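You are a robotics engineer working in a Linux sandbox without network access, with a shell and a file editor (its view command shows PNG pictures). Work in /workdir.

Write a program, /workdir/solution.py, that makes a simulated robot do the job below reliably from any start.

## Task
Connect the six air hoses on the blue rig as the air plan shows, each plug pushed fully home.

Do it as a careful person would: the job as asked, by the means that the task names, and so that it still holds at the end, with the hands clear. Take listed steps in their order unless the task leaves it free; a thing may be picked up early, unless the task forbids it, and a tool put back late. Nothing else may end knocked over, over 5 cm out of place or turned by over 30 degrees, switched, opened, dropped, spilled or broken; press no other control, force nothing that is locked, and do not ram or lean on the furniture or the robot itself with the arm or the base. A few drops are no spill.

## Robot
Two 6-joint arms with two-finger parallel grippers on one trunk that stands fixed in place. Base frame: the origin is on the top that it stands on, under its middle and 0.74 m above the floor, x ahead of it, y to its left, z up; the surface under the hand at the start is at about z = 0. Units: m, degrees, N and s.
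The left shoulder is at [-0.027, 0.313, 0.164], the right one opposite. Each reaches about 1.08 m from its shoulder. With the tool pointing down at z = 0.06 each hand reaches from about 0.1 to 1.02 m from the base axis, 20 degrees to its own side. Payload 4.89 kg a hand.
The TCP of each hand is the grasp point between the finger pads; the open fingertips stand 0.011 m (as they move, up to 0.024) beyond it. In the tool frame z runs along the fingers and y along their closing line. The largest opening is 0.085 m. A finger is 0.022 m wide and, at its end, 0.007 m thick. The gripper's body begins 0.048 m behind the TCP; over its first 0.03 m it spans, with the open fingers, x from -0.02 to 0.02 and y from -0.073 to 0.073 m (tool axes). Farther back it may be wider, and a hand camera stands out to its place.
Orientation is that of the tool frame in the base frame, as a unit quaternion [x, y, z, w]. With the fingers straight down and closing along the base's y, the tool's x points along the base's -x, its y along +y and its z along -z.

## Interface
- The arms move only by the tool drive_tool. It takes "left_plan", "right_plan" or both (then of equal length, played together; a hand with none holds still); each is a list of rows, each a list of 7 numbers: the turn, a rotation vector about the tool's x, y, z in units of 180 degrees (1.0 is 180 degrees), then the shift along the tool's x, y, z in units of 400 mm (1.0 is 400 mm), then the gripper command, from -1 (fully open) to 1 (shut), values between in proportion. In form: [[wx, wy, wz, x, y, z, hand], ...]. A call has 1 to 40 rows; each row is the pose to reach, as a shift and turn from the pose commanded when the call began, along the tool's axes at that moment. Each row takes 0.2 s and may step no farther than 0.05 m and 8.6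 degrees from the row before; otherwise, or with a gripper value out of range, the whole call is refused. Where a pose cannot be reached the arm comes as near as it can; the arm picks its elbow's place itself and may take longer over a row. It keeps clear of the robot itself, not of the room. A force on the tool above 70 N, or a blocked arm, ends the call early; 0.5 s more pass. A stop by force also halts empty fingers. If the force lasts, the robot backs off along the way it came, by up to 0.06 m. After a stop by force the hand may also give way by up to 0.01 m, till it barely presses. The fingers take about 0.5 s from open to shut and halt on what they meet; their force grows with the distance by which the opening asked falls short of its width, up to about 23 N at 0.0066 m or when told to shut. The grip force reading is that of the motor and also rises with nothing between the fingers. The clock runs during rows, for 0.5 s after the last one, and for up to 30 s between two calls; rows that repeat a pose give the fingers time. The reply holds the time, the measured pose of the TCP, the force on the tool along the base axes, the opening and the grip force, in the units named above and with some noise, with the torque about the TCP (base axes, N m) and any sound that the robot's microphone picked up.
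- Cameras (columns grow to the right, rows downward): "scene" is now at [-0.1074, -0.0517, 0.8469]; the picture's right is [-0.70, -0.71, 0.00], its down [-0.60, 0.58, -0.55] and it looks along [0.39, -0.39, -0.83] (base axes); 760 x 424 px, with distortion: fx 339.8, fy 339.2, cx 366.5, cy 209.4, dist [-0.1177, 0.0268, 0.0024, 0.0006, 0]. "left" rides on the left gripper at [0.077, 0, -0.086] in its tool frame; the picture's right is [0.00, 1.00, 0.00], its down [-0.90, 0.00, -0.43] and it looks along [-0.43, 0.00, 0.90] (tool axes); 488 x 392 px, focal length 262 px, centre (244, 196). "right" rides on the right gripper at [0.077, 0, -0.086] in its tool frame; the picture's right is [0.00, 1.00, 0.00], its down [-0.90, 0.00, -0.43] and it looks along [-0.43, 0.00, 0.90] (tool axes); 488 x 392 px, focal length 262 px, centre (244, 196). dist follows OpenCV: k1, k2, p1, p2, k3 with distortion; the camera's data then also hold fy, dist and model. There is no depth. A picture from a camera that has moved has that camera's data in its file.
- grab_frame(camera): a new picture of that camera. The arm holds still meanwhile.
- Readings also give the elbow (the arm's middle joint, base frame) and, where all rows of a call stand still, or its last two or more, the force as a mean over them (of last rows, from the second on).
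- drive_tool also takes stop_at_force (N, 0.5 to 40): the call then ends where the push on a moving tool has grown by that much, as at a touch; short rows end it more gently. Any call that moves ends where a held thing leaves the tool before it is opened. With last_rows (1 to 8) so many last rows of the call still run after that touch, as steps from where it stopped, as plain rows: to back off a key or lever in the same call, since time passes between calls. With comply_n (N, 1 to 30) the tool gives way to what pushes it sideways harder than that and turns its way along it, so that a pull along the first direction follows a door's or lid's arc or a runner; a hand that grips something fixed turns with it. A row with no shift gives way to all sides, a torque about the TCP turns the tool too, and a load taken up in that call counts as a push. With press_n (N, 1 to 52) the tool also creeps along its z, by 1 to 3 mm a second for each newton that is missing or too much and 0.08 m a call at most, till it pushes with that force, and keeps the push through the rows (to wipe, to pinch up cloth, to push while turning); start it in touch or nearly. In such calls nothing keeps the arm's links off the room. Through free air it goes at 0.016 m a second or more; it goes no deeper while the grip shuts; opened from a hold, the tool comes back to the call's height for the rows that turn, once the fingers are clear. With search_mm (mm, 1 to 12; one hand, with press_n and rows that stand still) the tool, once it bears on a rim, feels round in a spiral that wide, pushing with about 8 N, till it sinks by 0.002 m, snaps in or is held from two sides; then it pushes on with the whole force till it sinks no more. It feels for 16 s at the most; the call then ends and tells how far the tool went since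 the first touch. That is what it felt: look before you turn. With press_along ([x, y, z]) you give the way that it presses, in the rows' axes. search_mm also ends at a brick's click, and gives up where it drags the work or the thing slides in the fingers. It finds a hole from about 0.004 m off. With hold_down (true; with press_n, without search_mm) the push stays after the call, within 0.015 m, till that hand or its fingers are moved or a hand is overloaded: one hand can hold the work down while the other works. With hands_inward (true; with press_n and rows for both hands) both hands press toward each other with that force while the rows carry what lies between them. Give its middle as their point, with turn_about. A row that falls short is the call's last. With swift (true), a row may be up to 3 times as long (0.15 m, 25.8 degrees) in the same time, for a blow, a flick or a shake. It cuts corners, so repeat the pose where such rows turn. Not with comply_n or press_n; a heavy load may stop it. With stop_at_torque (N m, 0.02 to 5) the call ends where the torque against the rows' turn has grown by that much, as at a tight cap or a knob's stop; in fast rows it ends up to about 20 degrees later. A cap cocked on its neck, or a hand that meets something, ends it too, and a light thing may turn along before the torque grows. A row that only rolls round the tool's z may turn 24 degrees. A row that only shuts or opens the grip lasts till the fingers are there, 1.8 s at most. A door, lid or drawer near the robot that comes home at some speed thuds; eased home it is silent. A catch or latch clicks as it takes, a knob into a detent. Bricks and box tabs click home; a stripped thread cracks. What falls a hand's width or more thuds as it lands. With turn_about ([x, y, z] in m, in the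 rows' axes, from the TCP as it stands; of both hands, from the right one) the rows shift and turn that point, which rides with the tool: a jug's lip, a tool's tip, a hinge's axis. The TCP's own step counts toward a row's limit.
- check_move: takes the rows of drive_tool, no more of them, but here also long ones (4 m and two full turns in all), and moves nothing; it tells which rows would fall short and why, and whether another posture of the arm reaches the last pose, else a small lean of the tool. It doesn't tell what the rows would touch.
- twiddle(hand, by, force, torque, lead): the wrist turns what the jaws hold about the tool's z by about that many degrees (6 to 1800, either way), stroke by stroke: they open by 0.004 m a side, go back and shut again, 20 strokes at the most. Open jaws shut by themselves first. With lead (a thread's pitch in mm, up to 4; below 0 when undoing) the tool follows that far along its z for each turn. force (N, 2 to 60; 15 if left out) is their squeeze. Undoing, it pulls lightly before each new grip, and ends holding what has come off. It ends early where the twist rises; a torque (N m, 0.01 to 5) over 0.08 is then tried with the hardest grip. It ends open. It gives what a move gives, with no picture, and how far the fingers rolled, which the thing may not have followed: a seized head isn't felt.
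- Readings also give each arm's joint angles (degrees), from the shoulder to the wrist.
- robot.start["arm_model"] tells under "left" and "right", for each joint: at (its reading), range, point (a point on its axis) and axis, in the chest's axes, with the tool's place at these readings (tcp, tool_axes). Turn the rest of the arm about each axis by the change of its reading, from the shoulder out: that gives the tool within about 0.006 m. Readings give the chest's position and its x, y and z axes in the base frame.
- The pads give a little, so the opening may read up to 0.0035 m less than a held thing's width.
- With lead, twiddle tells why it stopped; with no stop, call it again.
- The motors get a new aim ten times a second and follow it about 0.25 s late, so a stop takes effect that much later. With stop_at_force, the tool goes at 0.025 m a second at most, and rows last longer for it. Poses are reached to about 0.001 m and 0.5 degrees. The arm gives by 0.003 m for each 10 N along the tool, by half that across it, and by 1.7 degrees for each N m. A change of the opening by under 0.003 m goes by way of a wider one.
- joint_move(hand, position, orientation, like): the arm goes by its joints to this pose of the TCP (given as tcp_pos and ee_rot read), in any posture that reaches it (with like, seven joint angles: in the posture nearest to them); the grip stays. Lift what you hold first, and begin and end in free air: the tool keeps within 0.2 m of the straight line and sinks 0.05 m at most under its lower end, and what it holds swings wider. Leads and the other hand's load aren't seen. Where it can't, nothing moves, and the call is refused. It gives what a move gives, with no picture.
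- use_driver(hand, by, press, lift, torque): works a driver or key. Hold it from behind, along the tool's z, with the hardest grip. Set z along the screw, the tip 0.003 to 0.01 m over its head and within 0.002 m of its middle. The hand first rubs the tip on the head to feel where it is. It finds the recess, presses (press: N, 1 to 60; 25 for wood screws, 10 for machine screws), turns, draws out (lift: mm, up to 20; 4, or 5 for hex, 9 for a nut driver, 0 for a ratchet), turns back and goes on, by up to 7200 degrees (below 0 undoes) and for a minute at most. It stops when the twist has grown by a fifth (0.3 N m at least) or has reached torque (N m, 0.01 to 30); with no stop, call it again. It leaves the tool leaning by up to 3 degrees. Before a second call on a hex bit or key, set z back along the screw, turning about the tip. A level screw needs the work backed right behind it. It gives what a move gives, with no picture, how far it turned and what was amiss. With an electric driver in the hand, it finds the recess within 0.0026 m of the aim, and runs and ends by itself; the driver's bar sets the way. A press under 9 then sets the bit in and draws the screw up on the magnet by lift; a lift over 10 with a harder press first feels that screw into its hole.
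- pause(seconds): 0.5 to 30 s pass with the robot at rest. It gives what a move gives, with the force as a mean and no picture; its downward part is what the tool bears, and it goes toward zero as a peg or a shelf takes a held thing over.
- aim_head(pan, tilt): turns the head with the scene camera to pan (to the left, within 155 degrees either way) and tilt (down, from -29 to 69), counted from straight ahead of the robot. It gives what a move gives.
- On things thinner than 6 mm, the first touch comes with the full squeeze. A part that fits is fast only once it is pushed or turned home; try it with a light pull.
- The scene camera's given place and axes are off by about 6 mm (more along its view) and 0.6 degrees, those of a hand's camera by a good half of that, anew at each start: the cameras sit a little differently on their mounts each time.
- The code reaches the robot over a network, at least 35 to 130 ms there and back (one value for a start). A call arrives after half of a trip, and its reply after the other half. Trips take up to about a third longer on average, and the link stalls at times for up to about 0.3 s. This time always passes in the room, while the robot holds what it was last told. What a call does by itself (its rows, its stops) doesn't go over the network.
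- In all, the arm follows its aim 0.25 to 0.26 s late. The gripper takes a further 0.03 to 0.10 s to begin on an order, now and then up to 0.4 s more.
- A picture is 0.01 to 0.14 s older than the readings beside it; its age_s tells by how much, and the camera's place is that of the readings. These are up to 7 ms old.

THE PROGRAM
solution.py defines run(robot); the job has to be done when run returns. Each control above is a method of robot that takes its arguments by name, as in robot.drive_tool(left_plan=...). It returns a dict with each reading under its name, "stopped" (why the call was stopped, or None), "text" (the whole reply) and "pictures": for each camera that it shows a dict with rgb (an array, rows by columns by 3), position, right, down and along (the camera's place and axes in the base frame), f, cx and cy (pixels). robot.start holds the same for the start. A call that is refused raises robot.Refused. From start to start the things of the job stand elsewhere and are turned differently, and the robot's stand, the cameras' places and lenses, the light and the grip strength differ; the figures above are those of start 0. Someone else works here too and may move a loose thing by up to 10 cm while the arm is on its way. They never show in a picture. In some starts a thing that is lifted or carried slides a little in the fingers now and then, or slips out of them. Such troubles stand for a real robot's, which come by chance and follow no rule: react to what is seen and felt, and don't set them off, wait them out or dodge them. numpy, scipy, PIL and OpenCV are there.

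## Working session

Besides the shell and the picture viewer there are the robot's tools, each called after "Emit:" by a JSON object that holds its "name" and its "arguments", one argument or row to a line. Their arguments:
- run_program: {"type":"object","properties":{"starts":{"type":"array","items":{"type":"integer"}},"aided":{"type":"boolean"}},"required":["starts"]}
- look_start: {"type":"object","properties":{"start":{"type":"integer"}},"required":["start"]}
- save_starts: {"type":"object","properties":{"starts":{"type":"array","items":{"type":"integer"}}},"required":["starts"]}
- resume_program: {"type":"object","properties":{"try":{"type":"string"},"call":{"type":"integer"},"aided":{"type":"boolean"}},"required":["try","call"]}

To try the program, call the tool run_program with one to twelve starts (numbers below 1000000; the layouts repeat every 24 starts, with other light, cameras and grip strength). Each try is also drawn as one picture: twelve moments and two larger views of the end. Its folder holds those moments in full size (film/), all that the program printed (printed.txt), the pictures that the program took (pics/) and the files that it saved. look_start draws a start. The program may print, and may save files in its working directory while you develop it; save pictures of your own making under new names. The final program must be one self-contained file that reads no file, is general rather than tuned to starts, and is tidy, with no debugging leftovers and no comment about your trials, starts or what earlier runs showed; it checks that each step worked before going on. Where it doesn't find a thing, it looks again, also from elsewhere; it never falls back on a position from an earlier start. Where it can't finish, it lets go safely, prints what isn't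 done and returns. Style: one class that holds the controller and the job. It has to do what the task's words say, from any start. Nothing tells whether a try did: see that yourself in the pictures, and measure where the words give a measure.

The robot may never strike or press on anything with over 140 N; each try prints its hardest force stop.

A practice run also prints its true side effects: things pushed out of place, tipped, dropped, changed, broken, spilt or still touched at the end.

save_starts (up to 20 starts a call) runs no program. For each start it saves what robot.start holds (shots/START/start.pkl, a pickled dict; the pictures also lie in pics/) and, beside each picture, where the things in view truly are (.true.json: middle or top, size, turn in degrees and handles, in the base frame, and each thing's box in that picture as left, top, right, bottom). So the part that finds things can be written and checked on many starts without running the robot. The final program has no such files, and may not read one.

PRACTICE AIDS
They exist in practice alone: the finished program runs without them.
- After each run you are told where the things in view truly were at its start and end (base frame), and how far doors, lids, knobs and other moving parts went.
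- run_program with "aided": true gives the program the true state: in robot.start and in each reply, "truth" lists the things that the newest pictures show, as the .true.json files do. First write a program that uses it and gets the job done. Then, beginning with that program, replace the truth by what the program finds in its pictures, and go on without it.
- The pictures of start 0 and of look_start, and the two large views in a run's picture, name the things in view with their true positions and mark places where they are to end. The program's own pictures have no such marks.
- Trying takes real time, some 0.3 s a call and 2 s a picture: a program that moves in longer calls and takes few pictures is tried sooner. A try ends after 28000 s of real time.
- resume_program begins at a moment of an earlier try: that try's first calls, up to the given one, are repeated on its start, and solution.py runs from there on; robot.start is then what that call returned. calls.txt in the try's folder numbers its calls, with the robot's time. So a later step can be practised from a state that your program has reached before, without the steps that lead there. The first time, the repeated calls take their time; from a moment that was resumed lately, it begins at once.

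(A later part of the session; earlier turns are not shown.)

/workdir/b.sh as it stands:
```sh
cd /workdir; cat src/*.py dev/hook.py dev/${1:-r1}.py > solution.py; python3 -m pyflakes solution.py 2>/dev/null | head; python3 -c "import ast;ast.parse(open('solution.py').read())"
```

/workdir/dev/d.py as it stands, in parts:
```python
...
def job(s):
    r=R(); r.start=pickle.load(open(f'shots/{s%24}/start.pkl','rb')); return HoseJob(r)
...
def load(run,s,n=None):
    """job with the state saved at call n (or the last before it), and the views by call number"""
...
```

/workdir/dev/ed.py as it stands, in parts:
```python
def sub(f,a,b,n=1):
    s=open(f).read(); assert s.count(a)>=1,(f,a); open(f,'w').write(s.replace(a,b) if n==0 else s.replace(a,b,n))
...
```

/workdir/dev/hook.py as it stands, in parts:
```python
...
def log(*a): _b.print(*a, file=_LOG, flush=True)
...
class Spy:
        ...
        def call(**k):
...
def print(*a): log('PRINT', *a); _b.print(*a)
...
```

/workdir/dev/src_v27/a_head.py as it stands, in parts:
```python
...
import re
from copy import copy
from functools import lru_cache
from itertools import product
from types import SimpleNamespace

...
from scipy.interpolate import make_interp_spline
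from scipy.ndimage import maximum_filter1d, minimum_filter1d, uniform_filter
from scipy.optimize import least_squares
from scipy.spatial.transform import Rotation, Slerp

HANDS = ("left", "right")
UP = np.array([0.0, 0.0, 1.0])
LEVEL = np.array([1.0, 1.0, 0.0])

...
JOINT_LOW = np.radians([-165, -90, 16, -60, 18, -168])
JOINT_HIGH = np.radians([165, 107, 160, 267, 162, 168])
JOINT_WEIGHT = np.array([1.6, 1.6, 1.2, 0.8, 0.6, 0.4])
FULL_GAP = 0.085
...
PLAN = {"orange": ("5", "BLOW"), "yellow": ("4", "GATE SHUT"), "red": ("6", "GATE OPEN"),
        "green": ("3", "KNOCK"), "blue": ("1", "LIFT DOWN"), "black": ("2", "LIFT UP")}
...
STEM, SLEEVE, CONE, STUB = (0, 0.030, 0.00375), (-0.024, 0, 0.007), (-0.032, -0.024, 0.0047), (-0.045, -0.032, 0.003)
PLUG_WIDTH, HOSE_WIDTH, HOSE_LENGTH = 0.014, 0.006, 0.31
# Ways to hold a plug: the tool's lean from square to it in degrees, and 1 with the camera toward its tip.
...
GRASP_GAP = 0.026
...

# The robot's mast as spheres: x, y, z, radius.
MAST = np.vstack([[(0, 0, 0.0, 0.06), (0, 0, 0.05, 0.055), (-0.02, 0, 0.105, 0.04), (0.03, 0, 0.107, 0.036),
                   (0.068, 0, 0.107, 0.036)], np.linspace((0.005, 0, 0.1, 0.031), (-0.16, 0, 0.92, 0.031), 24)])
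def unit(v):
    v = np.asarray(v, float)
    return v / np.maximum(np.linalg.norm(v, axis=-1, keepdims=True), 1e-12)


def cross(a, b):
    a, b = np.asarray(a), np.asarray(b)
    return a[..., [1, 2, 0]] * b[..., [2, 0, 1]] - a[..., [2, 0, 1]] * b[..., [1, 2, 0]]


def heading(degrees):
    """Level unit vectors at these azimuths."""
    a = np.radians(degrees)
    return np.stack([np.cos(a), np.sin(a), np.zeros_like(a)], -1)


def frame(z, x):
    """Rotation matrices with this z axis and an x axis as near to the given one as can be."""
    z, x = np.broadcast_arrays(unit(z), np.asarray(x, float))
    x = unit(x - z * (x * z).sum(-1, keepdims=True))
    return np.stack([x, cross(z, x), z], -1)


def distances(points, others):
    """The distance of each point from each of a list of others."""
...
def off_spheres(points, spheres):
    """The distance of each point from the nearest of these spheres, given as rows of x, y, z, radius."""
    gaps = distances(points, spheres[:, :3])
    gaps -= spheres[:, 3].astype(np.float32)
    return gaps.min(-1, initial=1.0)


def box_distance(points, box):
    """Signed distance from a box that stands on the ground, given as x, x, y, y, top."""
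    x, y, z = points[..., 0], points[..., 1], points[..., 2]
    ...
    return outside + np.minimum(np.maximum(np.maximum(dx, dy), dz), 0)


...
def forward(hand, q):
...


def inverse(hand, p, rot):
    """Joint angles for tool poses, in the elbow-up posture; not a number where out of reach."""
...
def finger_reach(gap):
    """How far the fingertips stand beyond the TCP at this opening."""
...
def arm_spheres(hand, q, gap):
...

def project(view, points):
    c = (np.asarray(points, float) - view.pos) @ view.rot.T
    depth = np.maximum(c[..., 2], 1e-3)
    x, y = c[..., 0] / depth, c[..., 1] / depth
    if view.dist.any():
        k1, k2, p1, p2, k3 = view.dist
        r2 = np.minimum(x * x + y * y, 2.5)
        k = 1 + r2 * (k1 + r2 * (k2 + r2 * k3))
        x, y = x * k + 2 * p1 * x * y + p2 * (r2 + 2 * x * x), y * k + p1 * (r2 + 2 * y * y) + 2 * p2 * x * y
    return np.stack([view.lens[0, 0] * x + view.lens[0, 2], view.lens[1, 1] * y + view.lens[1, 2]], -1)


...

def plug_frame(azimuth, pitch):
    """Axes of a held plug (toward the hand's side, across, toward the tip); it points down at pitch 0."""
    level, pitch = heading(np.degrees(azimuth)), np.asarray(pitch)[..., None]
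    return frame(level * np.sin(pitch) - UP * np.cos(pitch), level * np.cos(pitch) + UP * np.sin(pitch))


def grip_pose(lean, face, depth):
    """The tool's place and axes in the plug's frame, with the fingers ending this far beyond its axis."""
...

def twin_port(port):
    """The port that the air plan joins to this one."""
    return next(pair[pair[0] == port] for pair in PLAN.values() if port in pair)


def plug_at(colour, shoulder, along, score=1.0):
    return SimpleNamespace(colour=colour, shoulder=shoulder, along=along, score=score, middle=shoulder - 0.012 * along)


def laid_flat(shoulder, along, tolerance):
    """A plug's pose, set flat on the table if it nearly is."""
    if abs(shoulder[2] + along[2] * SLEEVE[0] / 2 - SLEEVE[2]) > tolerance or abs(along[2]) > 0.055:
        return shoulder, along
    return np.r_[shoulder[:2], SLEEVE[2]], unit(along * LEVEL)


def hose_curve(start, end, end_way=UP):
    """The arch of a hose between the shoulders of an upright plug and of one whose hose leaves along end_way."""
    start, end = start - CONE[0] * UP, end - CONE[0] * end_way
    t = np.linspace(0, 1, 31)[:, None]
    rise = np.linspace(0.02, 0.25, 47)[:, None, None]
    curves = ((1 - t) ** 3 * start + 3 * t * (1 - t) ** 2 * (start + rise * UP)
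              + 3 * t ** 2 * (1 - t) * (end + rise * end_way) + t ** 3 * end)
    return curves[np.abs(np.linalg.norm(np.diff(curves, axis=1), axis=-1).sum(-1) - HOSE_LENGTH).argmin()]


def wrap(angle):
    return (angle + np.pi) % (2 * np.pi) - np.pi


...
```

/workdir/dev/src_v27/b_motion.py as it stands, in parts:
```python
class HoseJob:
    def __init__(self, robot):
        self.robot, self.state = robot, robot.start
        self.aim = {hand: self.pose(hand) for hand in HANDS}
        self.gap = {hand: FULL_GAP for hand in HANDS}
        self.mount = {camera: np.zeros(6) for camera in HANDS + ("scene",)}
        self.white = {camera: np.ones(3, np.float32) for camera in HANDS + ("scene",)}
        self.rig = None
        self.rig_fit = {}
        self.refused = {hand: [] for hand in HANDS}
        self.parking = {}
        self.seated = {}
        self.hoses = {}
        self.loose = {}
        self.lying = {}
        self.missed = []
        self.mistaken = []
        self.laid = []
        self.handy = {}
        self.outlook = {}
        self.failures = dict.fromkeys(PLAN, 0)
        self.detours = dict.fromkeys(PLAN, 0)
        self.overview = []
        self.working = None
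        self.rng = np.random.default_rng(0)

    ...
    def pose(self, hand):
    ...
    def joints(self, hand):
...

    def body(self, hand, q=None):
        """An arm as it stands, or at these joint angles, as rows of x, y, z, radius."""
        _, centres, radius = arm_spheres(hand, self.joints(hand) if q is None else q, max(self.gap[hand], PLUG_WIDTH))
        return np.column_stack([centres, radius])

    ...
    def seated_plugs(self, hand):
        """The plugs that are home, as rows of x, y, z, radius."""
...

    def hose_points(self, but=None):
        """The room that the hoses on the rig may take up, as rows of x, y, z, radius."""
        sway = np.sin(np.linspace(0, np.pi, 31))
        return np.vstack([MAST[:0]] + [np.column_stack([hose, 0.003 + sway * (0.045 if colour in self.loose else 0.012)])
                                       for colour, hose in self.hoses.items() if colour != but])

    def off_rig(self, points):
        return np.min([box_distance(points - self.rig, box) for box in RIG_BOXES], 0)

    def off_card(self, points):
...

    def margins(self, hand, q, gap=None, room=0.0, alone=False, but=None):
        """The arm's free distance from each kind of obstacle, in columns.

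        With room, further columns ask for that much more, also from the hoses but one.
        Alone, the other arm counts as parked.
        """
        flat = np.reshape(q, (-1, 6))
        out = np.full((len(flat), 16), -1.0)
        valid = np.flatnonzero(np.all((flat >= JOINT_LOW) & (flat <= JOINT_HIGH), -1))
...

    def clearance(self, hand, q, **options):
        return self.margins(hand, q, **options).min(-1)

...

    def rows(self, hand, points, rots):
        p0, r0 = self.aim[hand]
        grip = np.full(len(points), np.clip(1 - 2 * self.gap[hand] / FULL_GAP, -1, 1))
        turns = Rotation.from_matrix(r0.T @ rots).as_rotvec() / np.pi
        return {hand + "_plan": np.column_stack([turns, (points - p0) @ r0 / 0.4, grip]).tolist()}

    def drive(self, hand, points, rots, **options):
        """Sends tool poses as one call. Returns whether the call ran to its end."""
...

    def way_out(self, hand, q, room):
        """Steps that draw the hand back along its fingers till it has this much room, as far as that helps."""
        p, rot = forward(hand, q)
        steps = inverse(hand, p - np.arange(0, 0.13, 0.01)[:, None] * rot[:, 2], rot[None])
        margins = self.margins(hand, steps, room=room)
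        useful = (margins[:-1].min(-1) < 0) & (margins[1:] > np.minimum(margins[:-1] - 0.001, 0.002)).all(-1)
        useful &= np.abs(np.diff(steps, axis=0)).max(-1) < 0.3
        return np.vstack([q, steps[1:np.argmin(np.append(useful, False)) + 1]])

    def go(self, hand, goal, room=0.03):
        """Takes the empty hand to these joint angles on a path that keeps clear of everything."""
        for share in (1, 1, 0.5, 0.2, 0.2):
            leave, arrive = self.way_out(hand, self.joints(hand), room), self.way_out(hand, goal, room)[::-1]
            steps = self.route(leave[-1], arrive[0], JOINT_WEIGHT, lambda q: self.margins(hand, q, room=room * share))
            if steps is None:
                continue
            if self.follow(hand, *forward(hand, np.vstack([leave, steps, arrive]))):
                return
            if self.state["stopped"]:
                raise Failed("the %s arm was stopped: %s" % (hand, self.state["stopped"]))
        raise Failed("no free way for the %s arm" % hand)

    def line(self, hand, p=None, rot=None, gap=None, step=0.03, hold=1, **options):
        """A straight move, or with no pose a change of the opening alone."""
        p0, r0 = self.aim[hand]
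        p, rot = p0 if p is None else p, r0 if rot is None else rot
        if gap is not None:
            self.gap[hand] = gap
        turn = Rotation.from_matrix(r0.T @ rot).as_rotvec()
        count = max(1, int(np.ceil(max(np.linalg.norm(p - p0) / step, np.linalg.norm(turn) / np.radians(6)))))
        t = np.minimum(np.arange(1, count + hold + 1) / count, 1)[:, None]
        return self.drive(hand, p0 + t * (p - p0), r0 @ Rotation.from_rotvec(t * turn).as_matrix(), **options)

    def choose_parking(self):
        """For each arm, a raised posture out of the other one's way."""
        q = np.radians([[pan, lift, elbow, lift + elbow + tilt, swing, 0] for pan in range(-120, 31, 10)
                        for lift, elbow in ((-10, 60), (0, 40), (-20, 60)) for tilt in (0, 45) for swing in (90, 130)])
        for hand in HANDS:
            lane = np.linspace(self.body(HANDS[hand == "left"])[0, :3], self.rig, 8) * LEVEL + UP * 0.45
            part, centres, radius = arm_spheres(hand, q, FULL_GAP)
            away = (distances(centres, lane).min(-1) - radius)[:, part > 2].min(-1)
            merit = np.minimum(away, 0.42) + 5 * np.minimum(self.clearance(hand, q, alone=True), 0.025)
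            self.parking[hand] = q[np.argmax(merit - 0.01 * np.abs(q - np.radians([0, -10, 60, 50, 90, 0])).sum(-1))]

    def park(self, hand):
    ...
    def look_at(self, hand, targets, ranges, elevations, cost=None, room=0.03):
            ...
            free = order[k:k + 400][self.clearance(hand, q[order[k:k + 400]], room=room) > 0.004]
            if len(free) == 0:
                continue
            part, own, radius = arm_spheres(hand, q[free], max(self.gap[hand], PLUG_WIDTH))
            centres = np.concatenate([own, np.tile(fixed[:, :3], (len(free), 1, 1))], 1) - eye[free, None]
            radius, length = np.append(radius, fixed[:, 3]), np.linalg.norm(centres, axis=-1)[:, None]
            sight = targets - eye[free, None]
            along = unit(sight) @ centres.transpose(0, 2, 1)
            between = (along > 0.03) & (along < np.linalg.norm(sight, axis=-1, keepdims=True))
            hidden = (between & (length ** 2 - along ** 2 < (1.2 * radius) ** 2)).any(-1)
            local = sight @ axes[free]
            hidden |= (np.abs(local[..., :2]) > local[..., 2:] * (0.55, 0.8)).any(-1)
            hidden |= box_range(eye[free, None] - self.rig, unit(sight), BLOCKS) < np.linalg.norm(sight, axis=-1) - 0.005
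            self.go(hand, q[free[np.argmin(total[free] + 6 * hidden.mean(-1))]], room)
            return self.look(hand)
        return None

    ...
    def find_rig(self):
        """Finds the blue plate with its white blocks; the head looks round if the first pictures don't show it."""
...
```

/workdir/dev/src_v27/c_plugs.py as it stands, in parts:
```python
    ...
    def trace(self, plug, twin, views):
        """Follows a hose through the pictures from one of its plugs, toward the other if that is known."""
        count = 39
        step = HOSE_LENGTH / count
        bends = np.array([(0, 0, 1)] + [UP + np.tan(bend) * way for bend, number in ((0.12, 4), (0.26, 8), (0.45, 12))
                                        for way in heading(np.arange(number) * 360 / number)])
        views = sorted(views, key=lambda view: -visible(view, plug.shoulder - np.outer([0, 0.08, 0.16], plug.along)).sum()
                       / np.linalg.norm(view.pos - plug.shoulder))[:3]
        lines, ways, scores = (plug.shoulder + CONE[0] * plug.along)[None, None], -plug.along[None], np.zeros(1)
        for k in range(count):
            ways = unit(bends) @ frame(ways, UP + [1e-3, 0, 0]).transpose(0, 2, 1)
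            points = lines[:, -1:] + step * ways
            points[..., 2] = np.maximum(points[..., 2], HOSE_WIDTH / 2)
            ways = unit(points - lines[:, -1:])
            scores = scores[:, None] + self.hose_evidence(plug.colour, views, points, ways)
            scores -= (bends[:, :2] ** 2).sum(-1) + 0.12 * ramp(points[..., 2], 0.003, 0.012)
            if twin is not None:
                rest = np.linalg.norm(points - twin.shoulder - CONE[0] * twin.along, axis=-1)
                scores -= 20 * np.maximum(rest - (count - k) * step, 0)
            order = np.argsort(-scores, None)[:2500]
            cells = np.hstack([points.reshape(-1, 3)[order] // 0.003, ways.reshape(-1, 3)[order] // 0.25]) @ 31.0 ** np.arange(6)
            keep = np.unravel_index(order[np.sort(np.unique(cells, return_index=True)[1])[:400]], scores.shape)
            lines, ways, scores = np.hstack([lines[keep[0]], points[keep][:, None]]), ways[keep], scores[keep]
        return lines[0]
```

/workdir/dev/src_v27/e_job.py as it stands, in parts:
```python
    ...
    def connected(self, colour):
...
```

```bash
cd /workdir; cat > dev/r4.py <<'EOF'
def run(robot):
    import traceback
    robot = Spy(robot); j = HoseJob(robot)
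    try:
        j.find_rig(); j.choose_parking()
        for h in HANDS: j.park(h)
        P = np.array([0.36, -0.25, 0.36])
        j.gap['left'] = 0.008; j.gap['right'] = GRASP_GAP
        at, axes = grip_pose(0, -1, 0.008); at = at + 0.023 * UP + 0.011 * UP
        F = plug_frame(np.radians(80), 0.0)
        pl, rl = P + F @ at, F @ axes
        j.go('left', inverse('left', pl, rl))
        log('left', j.pose('left')[0], j.state['left_finger_gap'])
        for az, lean, face in ((260, 30, -1), (260, 48, 1), (220, 48, 1), (190, 48, 1), (170, 55, 1), (300, 48, 1)):
            at, axes = grip_pose(lean, face, 0.008); G = plug_frame(np.radians(az), 0.0)
            p, r = P + G @ at, G @ axes
            q = inverse('right', p - 0.12 * r[:, 2], r)
            try: j.go('right', q, room=0.0)
            except Failed as e: log(az, lean, face, e); continue
            back = np.arange(0.115, -0.021, -0.005)
            pts = p - back[:, None] * r[:, 2]
            t = robot.check_move(**j.rows('right', pts, np.tile(r, (len(pts), 1, 1))))
            qs = inverse('right', pts, r[None]); part, c, rad = arm_spheres('right', qs, GRASP_GAP)
            gaps = (off_spheres(c, j.body('left')) - rad)
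            log(az, lean, face, t['text'][:700]); log('  gaps', gaps.min(-1).round(3)); log('  nofinger', gaps[:, part < 5].min(-1).round(3))
    except (Exception, KeyboardInterrupt): log(traceback.format_exc())
    log('done')
EOF
sh b.sh r4
```

```text
(no output)
```

Emit:
{"name": "run_program", "arguments": {
  "starts": [21],
  "aided": true
}}

```text
start 21: the program ran to its end; ended at 8 s after 2 calls; force stops 0; side effects: none; picture: runs/029_start21/film.png
truly, at the start (base frame, m): blue air hose middle [0.235, -0.605, 0.005]; blue hose plug middle [0.128, -0.57, 0.007], turned -82.0 degrees; blue hose plug middle [0.135, -0.616, 0.007], turned -82.0 degrees; black air hose middle [0.444, -0.159, 0.006]; black hose plug middle [0.356, -0.131, 0.007], turned -112.0 degrees; black hose plug middle [0.339, -0.173, 0.007], turned -112.0 degrees; green air hose middle [0.453, 0.127, 0.004]; green hose plug middle [0.354, 0.08, 0.007], turned -53.0 degrees; green hose plug middle [0.382, 0.043, 0.007], turned -53.0 degrees; yellow air hose middle [0.281, -0.67, 0.004]; yellow hose plug middle [0.173, -0.686, 0.007], turned -69.0 degrees; yellow hose plug middle [0.189, -0.729, 0.007], turned -69.0 degrees; orange air hose middle [0.384, -0.537, 0.004]; orange hose plug middle [0.274, -0.542, 0.007], turned -73.0 degrees; orange hose plug middle [0.287, -0.584, 0.007], turned -75.0 degrees; red air hose middle [0.25, -0.064, 0.004]
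truly, at the end (base frame, m): blue air hose middle [0.235, -0.605, 0.005]; blue hose plug middle [0.128, -0.57, 0.007], turned -82.0 degrees; blue hose plug middle [0.135, -0.616, 0.007], turned -82.0 degrees; black air hose middle [0.444, -0.159, 0.006]; black hose plug middle [0.356, -0.131, 0.007], turned -112.0 degrees; black hose plug middle [0.339, -0.173, 0.007], turned -112.0 degrees; green air hose middle [0.453, 0.127, 0.004]; green hose plug middle [0.354, 0.08, 0.007], turned -53.0 degrees; green hose plug middle [0.382, 0.043, 0.007], turned -53.0 degrees; yellow air hose middle [0.281, -0.67, 0.004]; yellow hose plug middle [0.173, -0.686, 0.007], turned -69.0 degrees; yellow hose plug middle [0.189, -0.729, 0.007], turned -69.0 degrees; orange air hose middle [0.384, -0.537, 0.004]; orange hose plug middle [0.287, -0.584, 0.007], turned -75.0 degrees; red air hose middle [0.25, -0.064, 0.004]; red hose plug middle [0.145, -0.095, 0.007], turned -61.0 degrees
```

```bash
cd /workdir; cat runs/029_start21/log.txt | cut -c1-900
```

```text
Traceback (most recent call last):
  File "solution.py", line 1731, in run
    j.go('left', inverse('left', pl, rl))
    ~~~~^^^^^^^^^^^^^^^^^^^^^^^^^^^^^^^^^
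  File "solution.py", line 480, in go
    raise Failed("no free way for the %s arm" % hand)
<run_path>.Failed: no free way for the left arm

done
```

```bash
cd /workdir; cat > dev/b2.py <<'EOF'
exec(open('dev/d.py').read())
rigs=pickle.load(open('tmp/rigs.pkl','rb'))
s=21; j=job(s); j.rig=np.r_[rigs[s][:2],0]; j.choose_parking()
P = np.array([0.36, -0.25, 0.36])
for lean in (-20,0,20):
  for face in (-1,1):
    at, axes = grip_pose(lean, face, 0.008); at = at + 0.034 * UP
    for az in (80,100,120,140):
        F = plug_frame(np.radians(az), 0.0)
        q=inverse('left',P+F@at,F@axes); m=j.margins('left',q,alone=True)
        print(lean,face,az,np.degrees(q).round(),m.min().round(3),m.argmin())
EOF
python3 dev/b2.py
```

```text
-20 -1 80 [  37.   48.   87.  264.   33. -146.] 0.018 6
-20 -1 100 [  43.   43.  101.  258.   56. -166.] 0.064 0
-20 -1 120 [  53.   42.  104.  256.   83. -178.] -1.0 0
-20 -1 140 [ 63.  45.  97. 253. 111. 172.] -1.0 0
-20 1 80 [ 37.  48.  87. 264.  33.  34.] 0.018 6
-20 1 100 [ 43.  43. 101. 258.  56.  14.] 0.064 0
-20 1 120 [ 53.  42. 104. 256.  83.   2.] 0.061 0
-20 1 140 [ 63.  45.  97. 253. 111.  -8.] 0.027 2
0 -1 80 [  36.   35.   99.  224.   26. -180.] -1.0 0
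0 -1 100 [  42.   29.  109.  228.   52. -180.] -1.0 0
0 -1 120 [  53.   28.  111.  229.   83. -180.] -1.0 0
0 -1 140 [  63.   32.  104.  226.  113. -180.] -1.0 0
0 1 80 [ 36.  35.  99. 224.  26.  -0.] 0.103 6
0 1 100 [ 42.  29. 109. 228.  52.  -0.] 0.089 3
0 1 120 [ 53.  28. 111. 229.  83.  -0.] 0.076 3
0 1 140 [ 63.  32. 104. 226. 113.  -0.] 0.052 3
20 -1 80 [ 37.  19. 104. 174.  33. 146.] 0.104 3
20 -1 100 [ 43.  17. 109. 192.  56. 166.] 0.089 3
20 -1 120 [ 53.  17. 110. 196.  83. 178.] -1.0 0
20 -1 140 [  63.   20.  104.  193.  111. -172.] -1.0 0
20 1 80 [ 37.  19. 104. 174.  33. -34.] 0.104 3
20 1 100 [ 43.  17. 109. 192.  56. -14.] 0.089 3
20 1 120 [ 53.  17. 110. 196.  83.  -2.] 0.074 3
20 1 140 [ 63.  20. 104. 193. 111.   8.] 0.049 3
```

```bash
cd /workdir; python3 - <<'EOF'
import pickle
d=pickle.load(open('shots/21/start.pkl','rb'))
print(d.keys())
for h in ('left','right'):
    m=d['arm_model'][h]
    print(h, m if not isinstance(m,dict) else {k:(v if k!='joints' else [(x['at'],x['range']) for x in v]) for k,v in m.items()})
EOF
```

```text
dict_keys(['stopped', 'text', 'time', 'left_tcp_pos', 'left_ee_rot', 'left_contact_force', 'left_wrist_torque', 'left_finger_gap', 'left_gripper_force', 'left_joint angles', 'left_elbow', 'right_tcp_pos', 'right_ee_rot', 'right_contact_force', 'right_wrist_torque', 'right_finger_gap', 'right_gripper_force', 'right_joint angles', 'right_elbow', 'chest position', 'chest axes', 'head pan, tilt', 'pictures', 'arm_model'])
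left {'at': [42.88, 10.0, 0.0, 81.95, 91.95, 90.0, 42.89], 'range': [[-170.0, 170.0], [-95.0, 112.0], [0.0, 0.0], [2.0, 164.0], [-66.0, 273.0], [-170.0, 170.0], [-175.0, 175.0]], 'point': [[0.06, 0.42, 0.0], [-0.0339, 0.3189, 0.0], [-0.0339, 0.3189, 0.0], [0.1093, 0.3647, 0.4186], [0.3964, 0.0981, 0.4053], [0.31, 0.005, 0.4053], [0.3833, -0.063, 0.3053]], 'axis': [[0.0, 0.0, -1.0], [0.6804, 0.7328, 0.0], [0.0, 0.0, 0.0], [0.6804, 0.7328, 0.0], [-0.6804, -0.7328, 0.0], [0.7328, -0.6804, 0.0], [0.0, 0.0001, 1.0]], 'slides': [False, False, False, False, False, False, False], 'tcp': [0.3833, -0.063, 0.1632], 'tool_axes': [[-1.0, -0.0003, 0.0], [-0.0003, 1.0, -0.0001], [0.0, -0.0001, -1.0]]}
right {'at': [-88.21, -17.19, 0.0, 103.99, 86.81, 90.0, -88.22], 'range': [[-170.0, 170.0], [-95.0, 112.0], [0.0, 0.0], [2.0, 164.0], [-66.0, 273.0], [-170.0, 170.0], [-175.0, 175.0]], 'point': [[0.06, -0.42, 0.0], [0.1979, -0.4157, 0.0], [0.1979, -0.4157, 0.0], [0.0631, -0.2942, 0.406], [0.0753, -0.6854, 0.4279], [0.2022, -0.6815, 0.4279], [0.2053, -0.7814, 0.3279]], 'axis': [[0.0, 0.0, 1.0], [0.9995, 0.0312, 0.0], [0.0, 0.0, 0.0], [0.9995, 0.0312, 0.0], [-0.9995, -0.0312, 0.0], [-0.0312, 0.9995, -0.0001], [0.0, -0.0001, -1.0]], 'slides': [False, False, False, False, False, False, False], 'tcp': [0.2053, -0.7814, 0.1859], 'tool_axes': [[-1.0, 0.0, 0.0], [0.0, 1.0, -0.0001], [0.0, -0.0001, -1.0]]}
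```

```bash
cd /workdir; sed -i 's/grip_pose(0, -1, 0.008); at = at + 0.023 \* UP + 0.011 \* UP/grip_pose(0, 1, 0.008); at = at + 0.034 * UP/; s/np.radians(80)/np.radians(100)/' dev/r4.py; sed -i 's/for az, lean, face in .*/for az, lean, face in ((280, 30, -1), (280, 48, 1), (240, 48, 1), (200, 55, 1), (320, 48, 1), (10, 48, 1), (240, 10, -1)):/' dev/r4.py; sh b.sh r4
```

```text
(no output)
```

Emit:
{"name": "run_program", "arguments": {
  "starts": [21],
  "aided": true
}}

```text
start 21: the program ran to its end; ended at 34 s after 13 calls; force stops 0; side effects: none; picture: runs/030_start21/film.png
truly, at the start (base frame, m): blue air hose middle [0.235, -0.605, 0.005]; blue hose plug middle [0.128, -0.57, 0.007], turned -82.0 degrees; blue hose plug middle [0.135, -0.616, 0.007], turned -82.0 degrees; black air hose middle [0.444, -0.159, 0.006]; black hose plug middle [0.356, -0.131, 0.007], turned -112.0 degrees; black hose plug middle [0.339, -0.173, 0.007], turned -112.0 degrees; green air hose middle [0.453, 0.127, 0.004]; green hose plug middle [0.354, 0.08, 0.007], turned -53.0 degrees; green hose plug middle [0.382, 0.043, 0.007], turned -53.0 degrees; yellow air hose middle [0.281, -0.67, 0.004]; yellow hose plug middle [0.173, -0.686, 0.007], turned -69.0 degrees; yellow hose plug middle [0.189, -0.729, 0.007], turned -69.0 degrees; orange air hose middle [0.384, -0.537, 0.004]; orange hose plug middle [0.274, -0.542, 0.007], turned -73.0 degrees; orange hose plug middle [0.287, -0.584, 0.007], turned -75.0 degrees; red air hose middle [0.25, -0.064, 0.004]
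truly, at the end (base frame, m): blue air hose middle [0.235, -0.605, 0.005]; black air hose middle [0.444, -0.159, 0.006]; black hose plug middle [0.356, -0.131, 0.007], turned -112.0 degrees; black hose plug middle [0.339, -0.173, 0.007], turned -112.0 degrees; green air hose middle [0.453, 0.127, 0.004]; green hose plug middle [0.354, 0.08, 0.007], turned -53.0 degrees; green hose plug middle [0.382, 0.043, 0.007], turned -53.0 degrees; yellow air hose middle [0.281, -0.67, 0.004]; yellow hose plug middle [0.173, -0.686, 0.007], turned -69.0 degrees; yellow hose plug middle [0.189, -0.729, 0.007], turned -69.0 degrees; red air hose middle [0.25, -0.064, 0.004]; red hose plug middle [0.145, -0.095, 0.007], turned -61.0 degrees; red hose plug middle [0.167, -0.136, 0.007], turned -61.0 degrees; air plan middle [0.599, -0.282, 0.133], turned -91.0 degrees
```

```bash
cd /workdir; cat runs/030_start21/log.txt | cut -c1-900
```

```text
left [ 0.3549 -0.2328  0.3405] 0.0077
280 30 -1 every row is in reach
  gaps [0.12  0.115 0.11  0.105 0.1   0.095 0.09  0.086 0.081 0.076 0.071 0.066 0.061 0.057 0.052 0.047 0.042 0.038 0.033 0.029 0.025 0.021 0.017 0.015 0.012 0.009 0.006 0.002]
  nofinger [0.138 0.139 0.139 0.139 0.134 0.129 0.124 0.119 0.114 0.11  0.105 0.1   0.095 0.09  0.086 0.081 0.076 0.071 0.067 0.062 0.057 0.053 0.048 0.044 0.04  0.036 0.032 0.028]
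280 48 1 every row is in reach
  gaps [ 0.127  0.122  0.117  0.112  0.107  0.102  0.097  0.092  0.087  0.082  0.077  0.072  0.067  0.062  0.058  0.053  0.048  0.043  0.038  0.033  0.029  0.024  0.019  0.015  0.011  0.008  0.004 -0.   ]
  nofinger [0.154 0.155 0.15  0.145 0.14  0.136 0.131 0.126 0.121 0.116 0.111 0.106 0.101 0.096 0.091 0.087 0.082 0.077 0.072 0.067 0.063 0.058 0.053 0.049 0.044 0.04  0.035 0.031]
240 48 1 every row is in reach
  gaps [ 0.114  0.118  0.114  0.109  0.104  0.099  0.094  0.089  0.084  0.079  0.074  0.07   0.065  0.06   0.055  0.051  0.046  0.041  0.037  0.032  0.028  0.023  0.019  0.014  0.01   0.006  0.002 -0.002]
  nofinger [0.114 0.118 0.122 0.127 0.131 0.133 0.128 0.123 0.118 0.113 0.109 0.104 0.099 0.094 0.089 0.085 0.08  0.075 0.071 0.066 0.061 0.057 0.052 0.047 0.042 0.037 0.032 0.027]
200 55 1 no free way for the right arm
320 48 1 every row is in reach
  gaps [ 0.124  0.119  0.114  0.109  0.104  0.099  0.094  0.089  0.084  0.079  0.074  0.07   0.065  0.06   0.055  0.051  0.046  0.041  0.037  0.032  0.028  0.023  0.019  0.014  0.01   0.006  0.002 -0.002]
  nofinger [0.154 0.152 0.148 0.143 0.138 0.133 0.128 0.123 0.118 0.113 0.109 0.104 0.099 0.094 0.089 0.085 0.08  0.075 0.071 0.066 0.061 0.057 0.052 0.047 0.042 0.037 0.032 0.027]
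10 48 1 no free way for the right arm
240 10 -1 every row is in reach
  gaps [0.047 0.045 0.044 0.043 0.043 0.044 0.045 0.046 0.048 0.051 0.053 0.051 0.046 0.042 0.038 0.033 0.03  0.026 0.023 0.02  0.017 0.015 0.013 0.011 0.009 0.009 0.008 0.008]
  nofinger [0.047 0.045 0.044 0.043 0.043 0.044 0.045 0.046 0.048 0.051 0.053 0.056 0.059 0.062 0.066 0.066 0.062 0.057 0.053 0.049 0.045 0.041 0.037 0.033 0.03  0.027 0.023 0.019]
done
```

```bash
cd /workdir; grep -h "^SHORT" runs/*/log.txt | head -3 | cut -c1-700; grep -h "left the\|slip\|leaves" runs/*/log.txt | head -5 | cut -c1-300; ls runs/01[4-6]_start*/data.pkl runs/02[0-8]_start*/data.pkl | tr '\n' ' '; sed -n 1,12p runs/027_start14/calls.txt | cut -c1-200
```

```text
SHORT row 8 (row 8: the arm would meet the robot's body; short by 0.005 m and 1.0 degrees) ["right hand out of reach, approached as far as the arm can: row 8 (row 8: the arm would meet the robot's body; short by 0.005 m and 1.0 degrees)"] joints [70.6, 1.2, 0.0, 119.3, 123.8, 145.5, -133.9]
SHORT row 5 (row 5: the arm would meet the other arm; short by 0.016 m and 5.0 degrees) ['left hand out of reach, approached as far as the arm can: row 5 (row 5: the arm would meet the other arm; short by 0.016 m and 5.0 degrees)'] joints [63.7, 8.4, 0.0, 101.4, 113.5, 105.1, -57.1]
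SHORT row 19 (row 19: the arm would meet the other arm; short by 0.008 m and 10.0 degrees) ['right hand out of reach, approached as far as the arm can: row 19 (row 19: the arm would meet the other arm; short by 0.008 m and 10.0 degrees)'] joints [67.8, 10.8, 0.0, 94.7, 98.7, 109.1, 65.0]
   #118 left rows 8 t 355 F [0.2, 0.2, 0.1] gap 0.0  ['stopped in row 8 (left hand): the held thing left the tool; ']
   #109 right rows 1 t 348 F [-0.33, -1.06, 6.61] gap 0.0 {'press_n': 18, 'search_mm': 6} ['stopped in row 1 (right hand): the held thing left the tool;']
runs/014_start0/data.pkl runs/014_start12/data.pkl runs/014_start21/data.pkl runs/015_start13/data.pkl runs/015_start14/data.pkl runs/015_start2/data.pkl runs/015_start6/data.pkl runs/015_start7/data.pkl runs/015_start8/data.pkl runs/020_start2/data.pkl runs/020_start21/data.pkl runs/021_start2/data.pkl runs/021_start21/data.pkl runs/022_start2/data.pkl runs/022_start21/data.pkl runs/023_start13/data.pkl runs/023_start2/data.pkl runs/023_start21/data.pkl runs/023_start8/data.pkl runs/024_start13/data.pkl runs/025_start8/data.pkl runs/027_start14/data.pkl runs/027_start2/data.pkl runs/027_start21/data.pkl runs/027_start6/data.pkl runs/028_start14/data.pkl runs/028_start21/data.pkl 1 4.4 s drive_tool
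2 8.1 s drive_tool
3 8.2 s grab_frame
4 14.7 s drive_tool
5 14.8 s grab_frame
6 19.3 s drive_tool
7 19.4 s grab_frame
8 24.5 s drive_tool
9 24.6 s grab_frame
10 33.5 s drive_tool
11 38.8 s drive_tool
12 38.9 s grab_frame
```

```bash
cd /workdir; cat > tmp/e1.py <<'EOF'
exec(open('/workdir/dev/ed.py').read())
sub(A,"from itertools import product\n","from itertools import permutations, product\n")
sub(A,"from copy import copy\n","")
sub(A,"from scipy.ndimage import maximum_filter1d, minimum_filter1d, uniform_filter","from scipy.ndimage import maximum_filter1d, minimum_filter1d")
sub(A,'HANDS = ("left", "right")\n','HANDS = ("left", "right")\nOTHER = {"left": "right", "right": "left"}\n')
s=open(A).read()
a=s.index("PLUG_WIDTH, HOSE_WIDTH"); b=s.index("# The robot's mast")
s=s[:a]+'''HOSE_LENGTH = 0.31
# What the fingers may grip, and how: the tool's lean from square to it in degrees, and 1 with the camera toward the tip.
WIDTHS = {"sleeve": 0.014, "stem": 0.0075, "hose": 0.006}
GRIPS = {"sleeve": [(10, -1), (20, -1), (30, -1), (40, -1), (0, 1), (25, 1), (40, 1), (48, 1), (55, 1), (62, 1)],
         "stem": [(-25, 1), (0, 1), (20, 1), (-25, -1), (0, -1), (20, -1)],
         "hose": [(0, 1), (25, 1), (25, -1), (48, 1)]}
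GRASP_GAP = 0.026
LEAD_IN = 0.075
# Heights of a plug over its port on its way in, and the sides from which the hand may come.
DESCENT = np.array([0.10, 0.07, 0.04, 0.001])
AZIMUTHS = np.arange(0, 360, 10)
# What it costs to pass a hose from hand to hand once more.
PASSING = 0.9

'''+s[b:]
a=s.index("def plug_frame"); b=s.index("def twin_port")
s=s[:a]+'''def plug_frame(azimuth, pitch=0.0, roll=0.0):
    """Axes of a plug, with z toward its tip, from angles in degrees; it points down at pitch 0."""
    level, pitch = heading(azimuth), np.radians(pitch)[..., None]
    axes = frame(level * np.sin(pitch) - UP * np.cos(pitch), level * np.cos(pitch) + UP * np.sin(pitch))
    return axes @ frame(UP, heading(roll))


def grip_pose(part, lean, face, depth):
    """The tool's place and axes in the plug's frame, with the fingers ending this far beyond its axis."""
    s, c = np.sin(np.radians(lean)), np.cos(np.radians(lean))
    z = np.array([-c, 0, s])
    place = {"sleeve": -0.004 - 0.011 * c, "stem": 0.018 + 0.012 * max(s, 0), "hose": -0.036 - 0.011 * c}[part]
    fingertip = np.array([0.011 * abs(s) - depth, 0, place])
    return fingertip - finger_reach(WIDTHS[part]) * z, frame(z, face * np.array([s, 0, c]))


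'''+s[b:]
a=s.index("def plug_at"); b=s.index("def laid_flat")
s=s[:a]+'''def plug_at(colour, shoulder, along, score=1.0, doubt=0.02, tail=HOSE_LENGTH):
    """A plug, how far off its place may be, and the length of hose behind it."""
    return SimpleNamespace(colour=colour, shoulder=shoulder, along=along, middle=shoulder - 0.012 * along, score=score,
                           doubt=doubt, tail=tail)


def hanging_from(shoulder, along, tail):
    """About where the shoulder of the far plug hangs from a held one."""
    return shoulder - along * (0.085, 0.085, 0.12) - 0.72 * tail * UP


'''+s[b:]
a=s.index("def hose_curve"); b=s.index("def wrap")
s=s[:a]+'''def hose_curve(start, start_along, end, end_along, length=HOSE_LENGTH):
    """The curve of a hose between two plugs, given by their shoulders and directions."""
    start, end = start + CONE[0] * start_along, end + CONE[0] * end_along
    t = np.linspace(0, 1, 31)[:, None]
    pull = np.linspace(0.02, 0.25, 47)[:, None, None]
    curves = ((1 - t) ** 3 * start + 3 * t * (1 - t) ** 2 * (start - pull * start_along)
              + 3 * t ** 2 * (1 - t) * (end - pull * end_along) + t ** 3 * end)
    return curves[np.abs(np.linalg.norm(np.diff(curves, axis=1), axis=-1).sum(-1) - length).argmin()]


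def hose_strain(first, second):
    """For two plugs given as shoulder and axes: the length of hose that they need, and its twist in radians."""
    chord = second[0] - first[0] + CONE[0] * (second[1][..., 2] - first[1][..., 2])
    length, way, marks = np.linalg.norm(chord, axis=-1), unit(chord), []
    for tangent, mark in ((-first[1][..., 2], first[1][..., 0]), (second[1][..., 2], second[1][..., 0])):
        cosine = np.clip((tangent * way).sum(-1), -0.9999, 1)
        length = length + 0.04 * (np.arccos(cosine) - np.sqrt(1 - cosine ** 2))
        marks.append(mark - ((mark * way).sum(-1) / (1 + cosine))[..., None] * (tangent + way))
    return length, np.arctan2((cross(*marks) * way).sum(-1), (marks[0] * marks[1]).sum(-1))


'''+s[b:]
s=s.replace('''def project(view, points):''','''def arms_apart(hand, q, gap, other, other_gap):
    """How much farther than need be the two arms are from each other, for rows of joint angles of both."""
    spheres = []
    for part, centres, radius in (arm_spheres(hand, q, gap), arm_spheres(OTHER[hand], other, other_gap)):
        spheres.append((centres.astype(np.float32), np.float32(radius + np.interp(part, (3, 4, 5), (0.025, 0.008, 0.002)))))
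    (a, a_radius), (b, b_radius) = spheres
    squared = (a * a).sum(-1)[..., None] + (b * b).sum(-1)[..., None, :] - 2 * a @ np.swapaxes(b, -1, -2)
    return ((np.sqrt(np.abs(squared)) - b_radius).min(-1) - a_radius).min(-1)


def project(view, points):''')
open(A,'w').write(s)

s=open(B).read()
a=s.index("        self.seated = {}"); b=s.index("        self.rng =")
s=s[:a]+'''        self.seated = {}
        self.hoses = {}
        self.loose = {}
        self.lying = {}
        self.held = {}
        self.fitter = None
        self.twist = 0.0
        self.missed = []
        self.mistaken = []
        self.fit_tables = {}
        self.failures = dict.fromkeys(PLAN, 0)
        self.overview = []
        self.working = None
'''+s[b:]
s=s.replace('''    def body(self, hand, q=None):
        """An arm as it stands, or at these joint angles, as rows of x, y, z, radius."""
        _, centres, radius = arm_spheres(hand, self.joints(hand) if q is None else q, max(self.gap[hand], PLUG_WIDTH))
''','''    def opening(self, hand):
        return max(self.gap[hand], WIDTHS["sleeve"])

    def body(self, hand):
        """An arm as it stands, as rows of x, y, z, radius."""
        _, centres, radius = arm_spheres(hand, self.joints(hand), self.opening(hand))
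''')
a=s.index("    def hose_points"); b=s.index("    def off_rig")
s=s[:a]+'''    def hose_points(self, but=None):
        """The room that the hoses off the table and their free plugs may take up, as rows of x, y, z, radius."""
        sway = np.sin(np.linspace(0, np.pi, 31))
        hoses = [np.column_stack([hose, 0.003 + sway * (0.015 if self.connected(colour) else 0.04)])
                 for colour, hose in self.hoses.items() if colour != but]
        return np.vstack([MAST[:0]] + hoses + [(*plug.middle, plug.doubt) for colour, plug in self.loose.items() if colour != but])

'''+s[b:]
a=s.index("    def margins"); b=s.index("    def clearance")
s=s[:a]+'''    def margins(self, hand, q, gap=None, room=0.0, other=None, but=None):
        """The arm's free distance from each kind of obstacle, in columns.

        With room, further columns ask for that much more, also from the hoses but one.
        The other arm is taken as it stands unless its joint angles are given.
        """
        flat, gap = np.reshape(q, (-1, 6)), gap or self.opening(hand)
        other = self.joints(OTHER[hand]) if other is None else other
        out = np.full((len(flat), 16), -1.0)
        valid = np.flatnonzero(np.all((flat >= JOINT_LOW) & (flat <= JOINT_HIGH), -1))
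        for rows in np.array_split(valid, len(valid) // 400 + 1) if len(valid) else []:
            part, p, r = arm_spheres(hand, flat[rows], gap)
            rel, moving, outer, links = p - self.rig, part > 0, part > 2, r + np.where(part < 4, 0.012, 0.0)
            squares, inner = np.einsum("...i,...i", p, p), part < 3
            own = squares[:, None, outer] + squares[:, inner, None] - 2 * p[:, inner] @ p[:, outer].transpose(0, 2, 1)
            own = np.sqrt(np.abs(own)) - r[inner, None]
            refused = np.reshape(self.refused[hand] + [np.full(6, 9.0)], (-1, 6))
            arm = arms_apart(hand, flat[rows], gap, other[rows] if other.ndim > 1 else other, self.opening(OTHER[hand]))
            table, rig, mast, *rest, hoses = [m.min(-1) for m in (
                (p[..., 2] - links - 0.025 * (part < 4))[:, outer],
                self.off_rig(p[:, outer]) - links[outer],
                off_spheres(p, MAST) - r - np.where(part < 4, 0.03, 0.012),
                (np.minimum(0.366 - rel[..., 0], rel[..., 1] + 0.516) - r)[:, moving],
                (box_distance(rel, (-1.5, -0.495, -0.6, -0.12, 0.92)) - r)[:, moving],
                (self.off_card(p) - links)[:, moving],
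                own[:, part[inner] < 2].min(1) - r[outer] - 0.035,
                (own[:, part[inner] == 2].min(1) - r[outer] - 0.025)[:, part[outer] > 3],
                0.2 * distances(flat[rows] * JOINT_WEIGHT, refused * JOINT_WEIGHT) - 0.025,
                off_spheres(p[:, outer], self.seated_plugs(hand)) - links[outer],
                off_spheres(p[:, outer], self.hose_points(but) if room else MAST[:0]) - r[outer])]
            out[rows] = np.column_stack([table, rig, mast, arm, *rest, table - room, rig - room, mast - room / 3,
                                         arm - room / 2, hoses - room])
        return out.reshape(np.shape(q)[:-1] + (16,))

'''+s[b:]
a=s.index("    def rows(self"); b=s.index("    def way_out")
s=s[:a]+'''    def drive(self, poses, **options):
        """Sends rows of tool poses for one hand or both as one call. Returns whether the call ran to its end."""
        plans = {}
        for hand, (points, rots) in poses.items():
            p0, r0 = self.aim[hand]
            grip = np.full(len(points), np.clip(1 - 2 * self.gap[hand] / FULL_GAP, -1, 1))
            turns = Rotation.from_matrix(r0.T @ rots).as_rotvec() / np.pi
            plans[hand + "_plan"] = np.column_stack([turns, (points - p0) @ r0 / 0.4, grip]).tolist()
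        self.state = self.robot.drive_tool(**plans, **options)
        short = dict(re.findall(r"(left|right) hand out of reach.*?row (\\d+)", self.state["text"]))
        whole = not short and not self.state["stopped"]
        for hand, (points, rots) in poses.items():
            if hand in short:
                row = min(int(short[hand]), len(points) - 1)
                self.refused[hand].append(np.nan_to_num(inverse(hand, points[row], rots[row])))
            self.aim[hand] = (points[-1], rots[-1]) if whole and "press_n" not in options else self.pose(hand)
        return whole

    def follow(self, steps, speed=1.0, but=None):
        """Drives one hand or both through fine steps of joint angles; by feel where hoses but one are near."""
        steps = {hand: np.vstack([self.joints(hand), q]) for hand, q in steps.items()}
        spans = 1e-9
        for hand, q in steps.items():
            points, rots = forward(hand, q)
            turns = Rotation.from_matrix(rots[:-1].transpose(0, 2, 1) @ rots[1:]).magnitude()
            spans = np.maximum(spans, np.maximum(np.linalg.norm(np.diff(points, axis=0), axis=1) / 0.04, turns / 0.14))
        marks = np.append(0, np.cumsum(spans / speed))
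        at = np.append(np.linspace(0, marks[-1], int(marks[-1]) + 2)[1:], marks[-1])
        rows = {hand: make_interp_spline(marks, q, 1)(at) for hand, q in steps.items()}
        near = np.any([self.margins(hand, q, room=0.03, but=but)[:, -1] < 0 for hand, q in rows.items()], 0)
        near = minimum_filter1d(maximum_filter1d(near, 7, mode="nearest"), 5, mode="nearest")
        cuts = np.r_[0, np.flatnonzero(np.diff(near)) + 1, len(at)]
        return all(self.drive({hand: forward(hand, q[k:min(k + 40, end)]) for hand, q in rows.items()},
                              **({"stop_at_force": 10} if near[k] else {}))
                   for start, end in zip(cuts, cuts[1:]) for k in range(start, end, 40))

'''+s[b:]
s=s.replace("if self.follow(hand, *forward(hand, np.vstack([leave, steps, arrive]))):","if self.follow({hand: np.vstack([leave, steps, arrive])}):")
s=s.replace("return self.drive(hand, p0 + t * (p - p0), r0 @ Rotation.from_rotvec(t * turn).as_matrix(), **options)","return self.drive({hand: (p0 + t * (p - p0), r0 @ Rotation.from_rotvec(t * turn).as_matrix())}, **options)")
s=s.replace('self.body(HANDS[hand == "left"])','self.body(OTHER[hand])')
s=s.replace("self.clearance(hand, q, alone=True), 0.025)","self.clearance(hand, q, other=self.parking.get(OTHER[hand])), 0.025)")
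s=s.replace("max(self.gap[hand], PLUG_WIDTH)","self.opening(hand)")
s=s.replace('''            between = (along > 0.03) & (along < np.linalg.norm(sight, axis=-1, keepdims=True))
            hidden = (between & (length ** 2 - along ** 2 < (1.2 * radius) ** 2)).any(-1)
''','''            hidden = ((along > 0.03) & (length ** 2 - along ** 2 < (1.2 * radius) ** 2)).any(-1)
''')
open(B,'w').write(s)
sub(A,"from scipy.spatial.transform import Rotation, Slerp","from scipy.spatial.transform import Rotation")
sub(C,"HOSE_WIDTH / 2",'WIDTHS["hose"] / 2')
EOF
python3 tmp/e1.py; grep -n "PLUG_WIDTH\|HOSE_WIDTH\|alone" src/a_head.py src/b_motion.py src/c_plugs.py
```

```text
src/b_motion.py:212:        """A straight move, or with no pose a change of the opening alone."""
```

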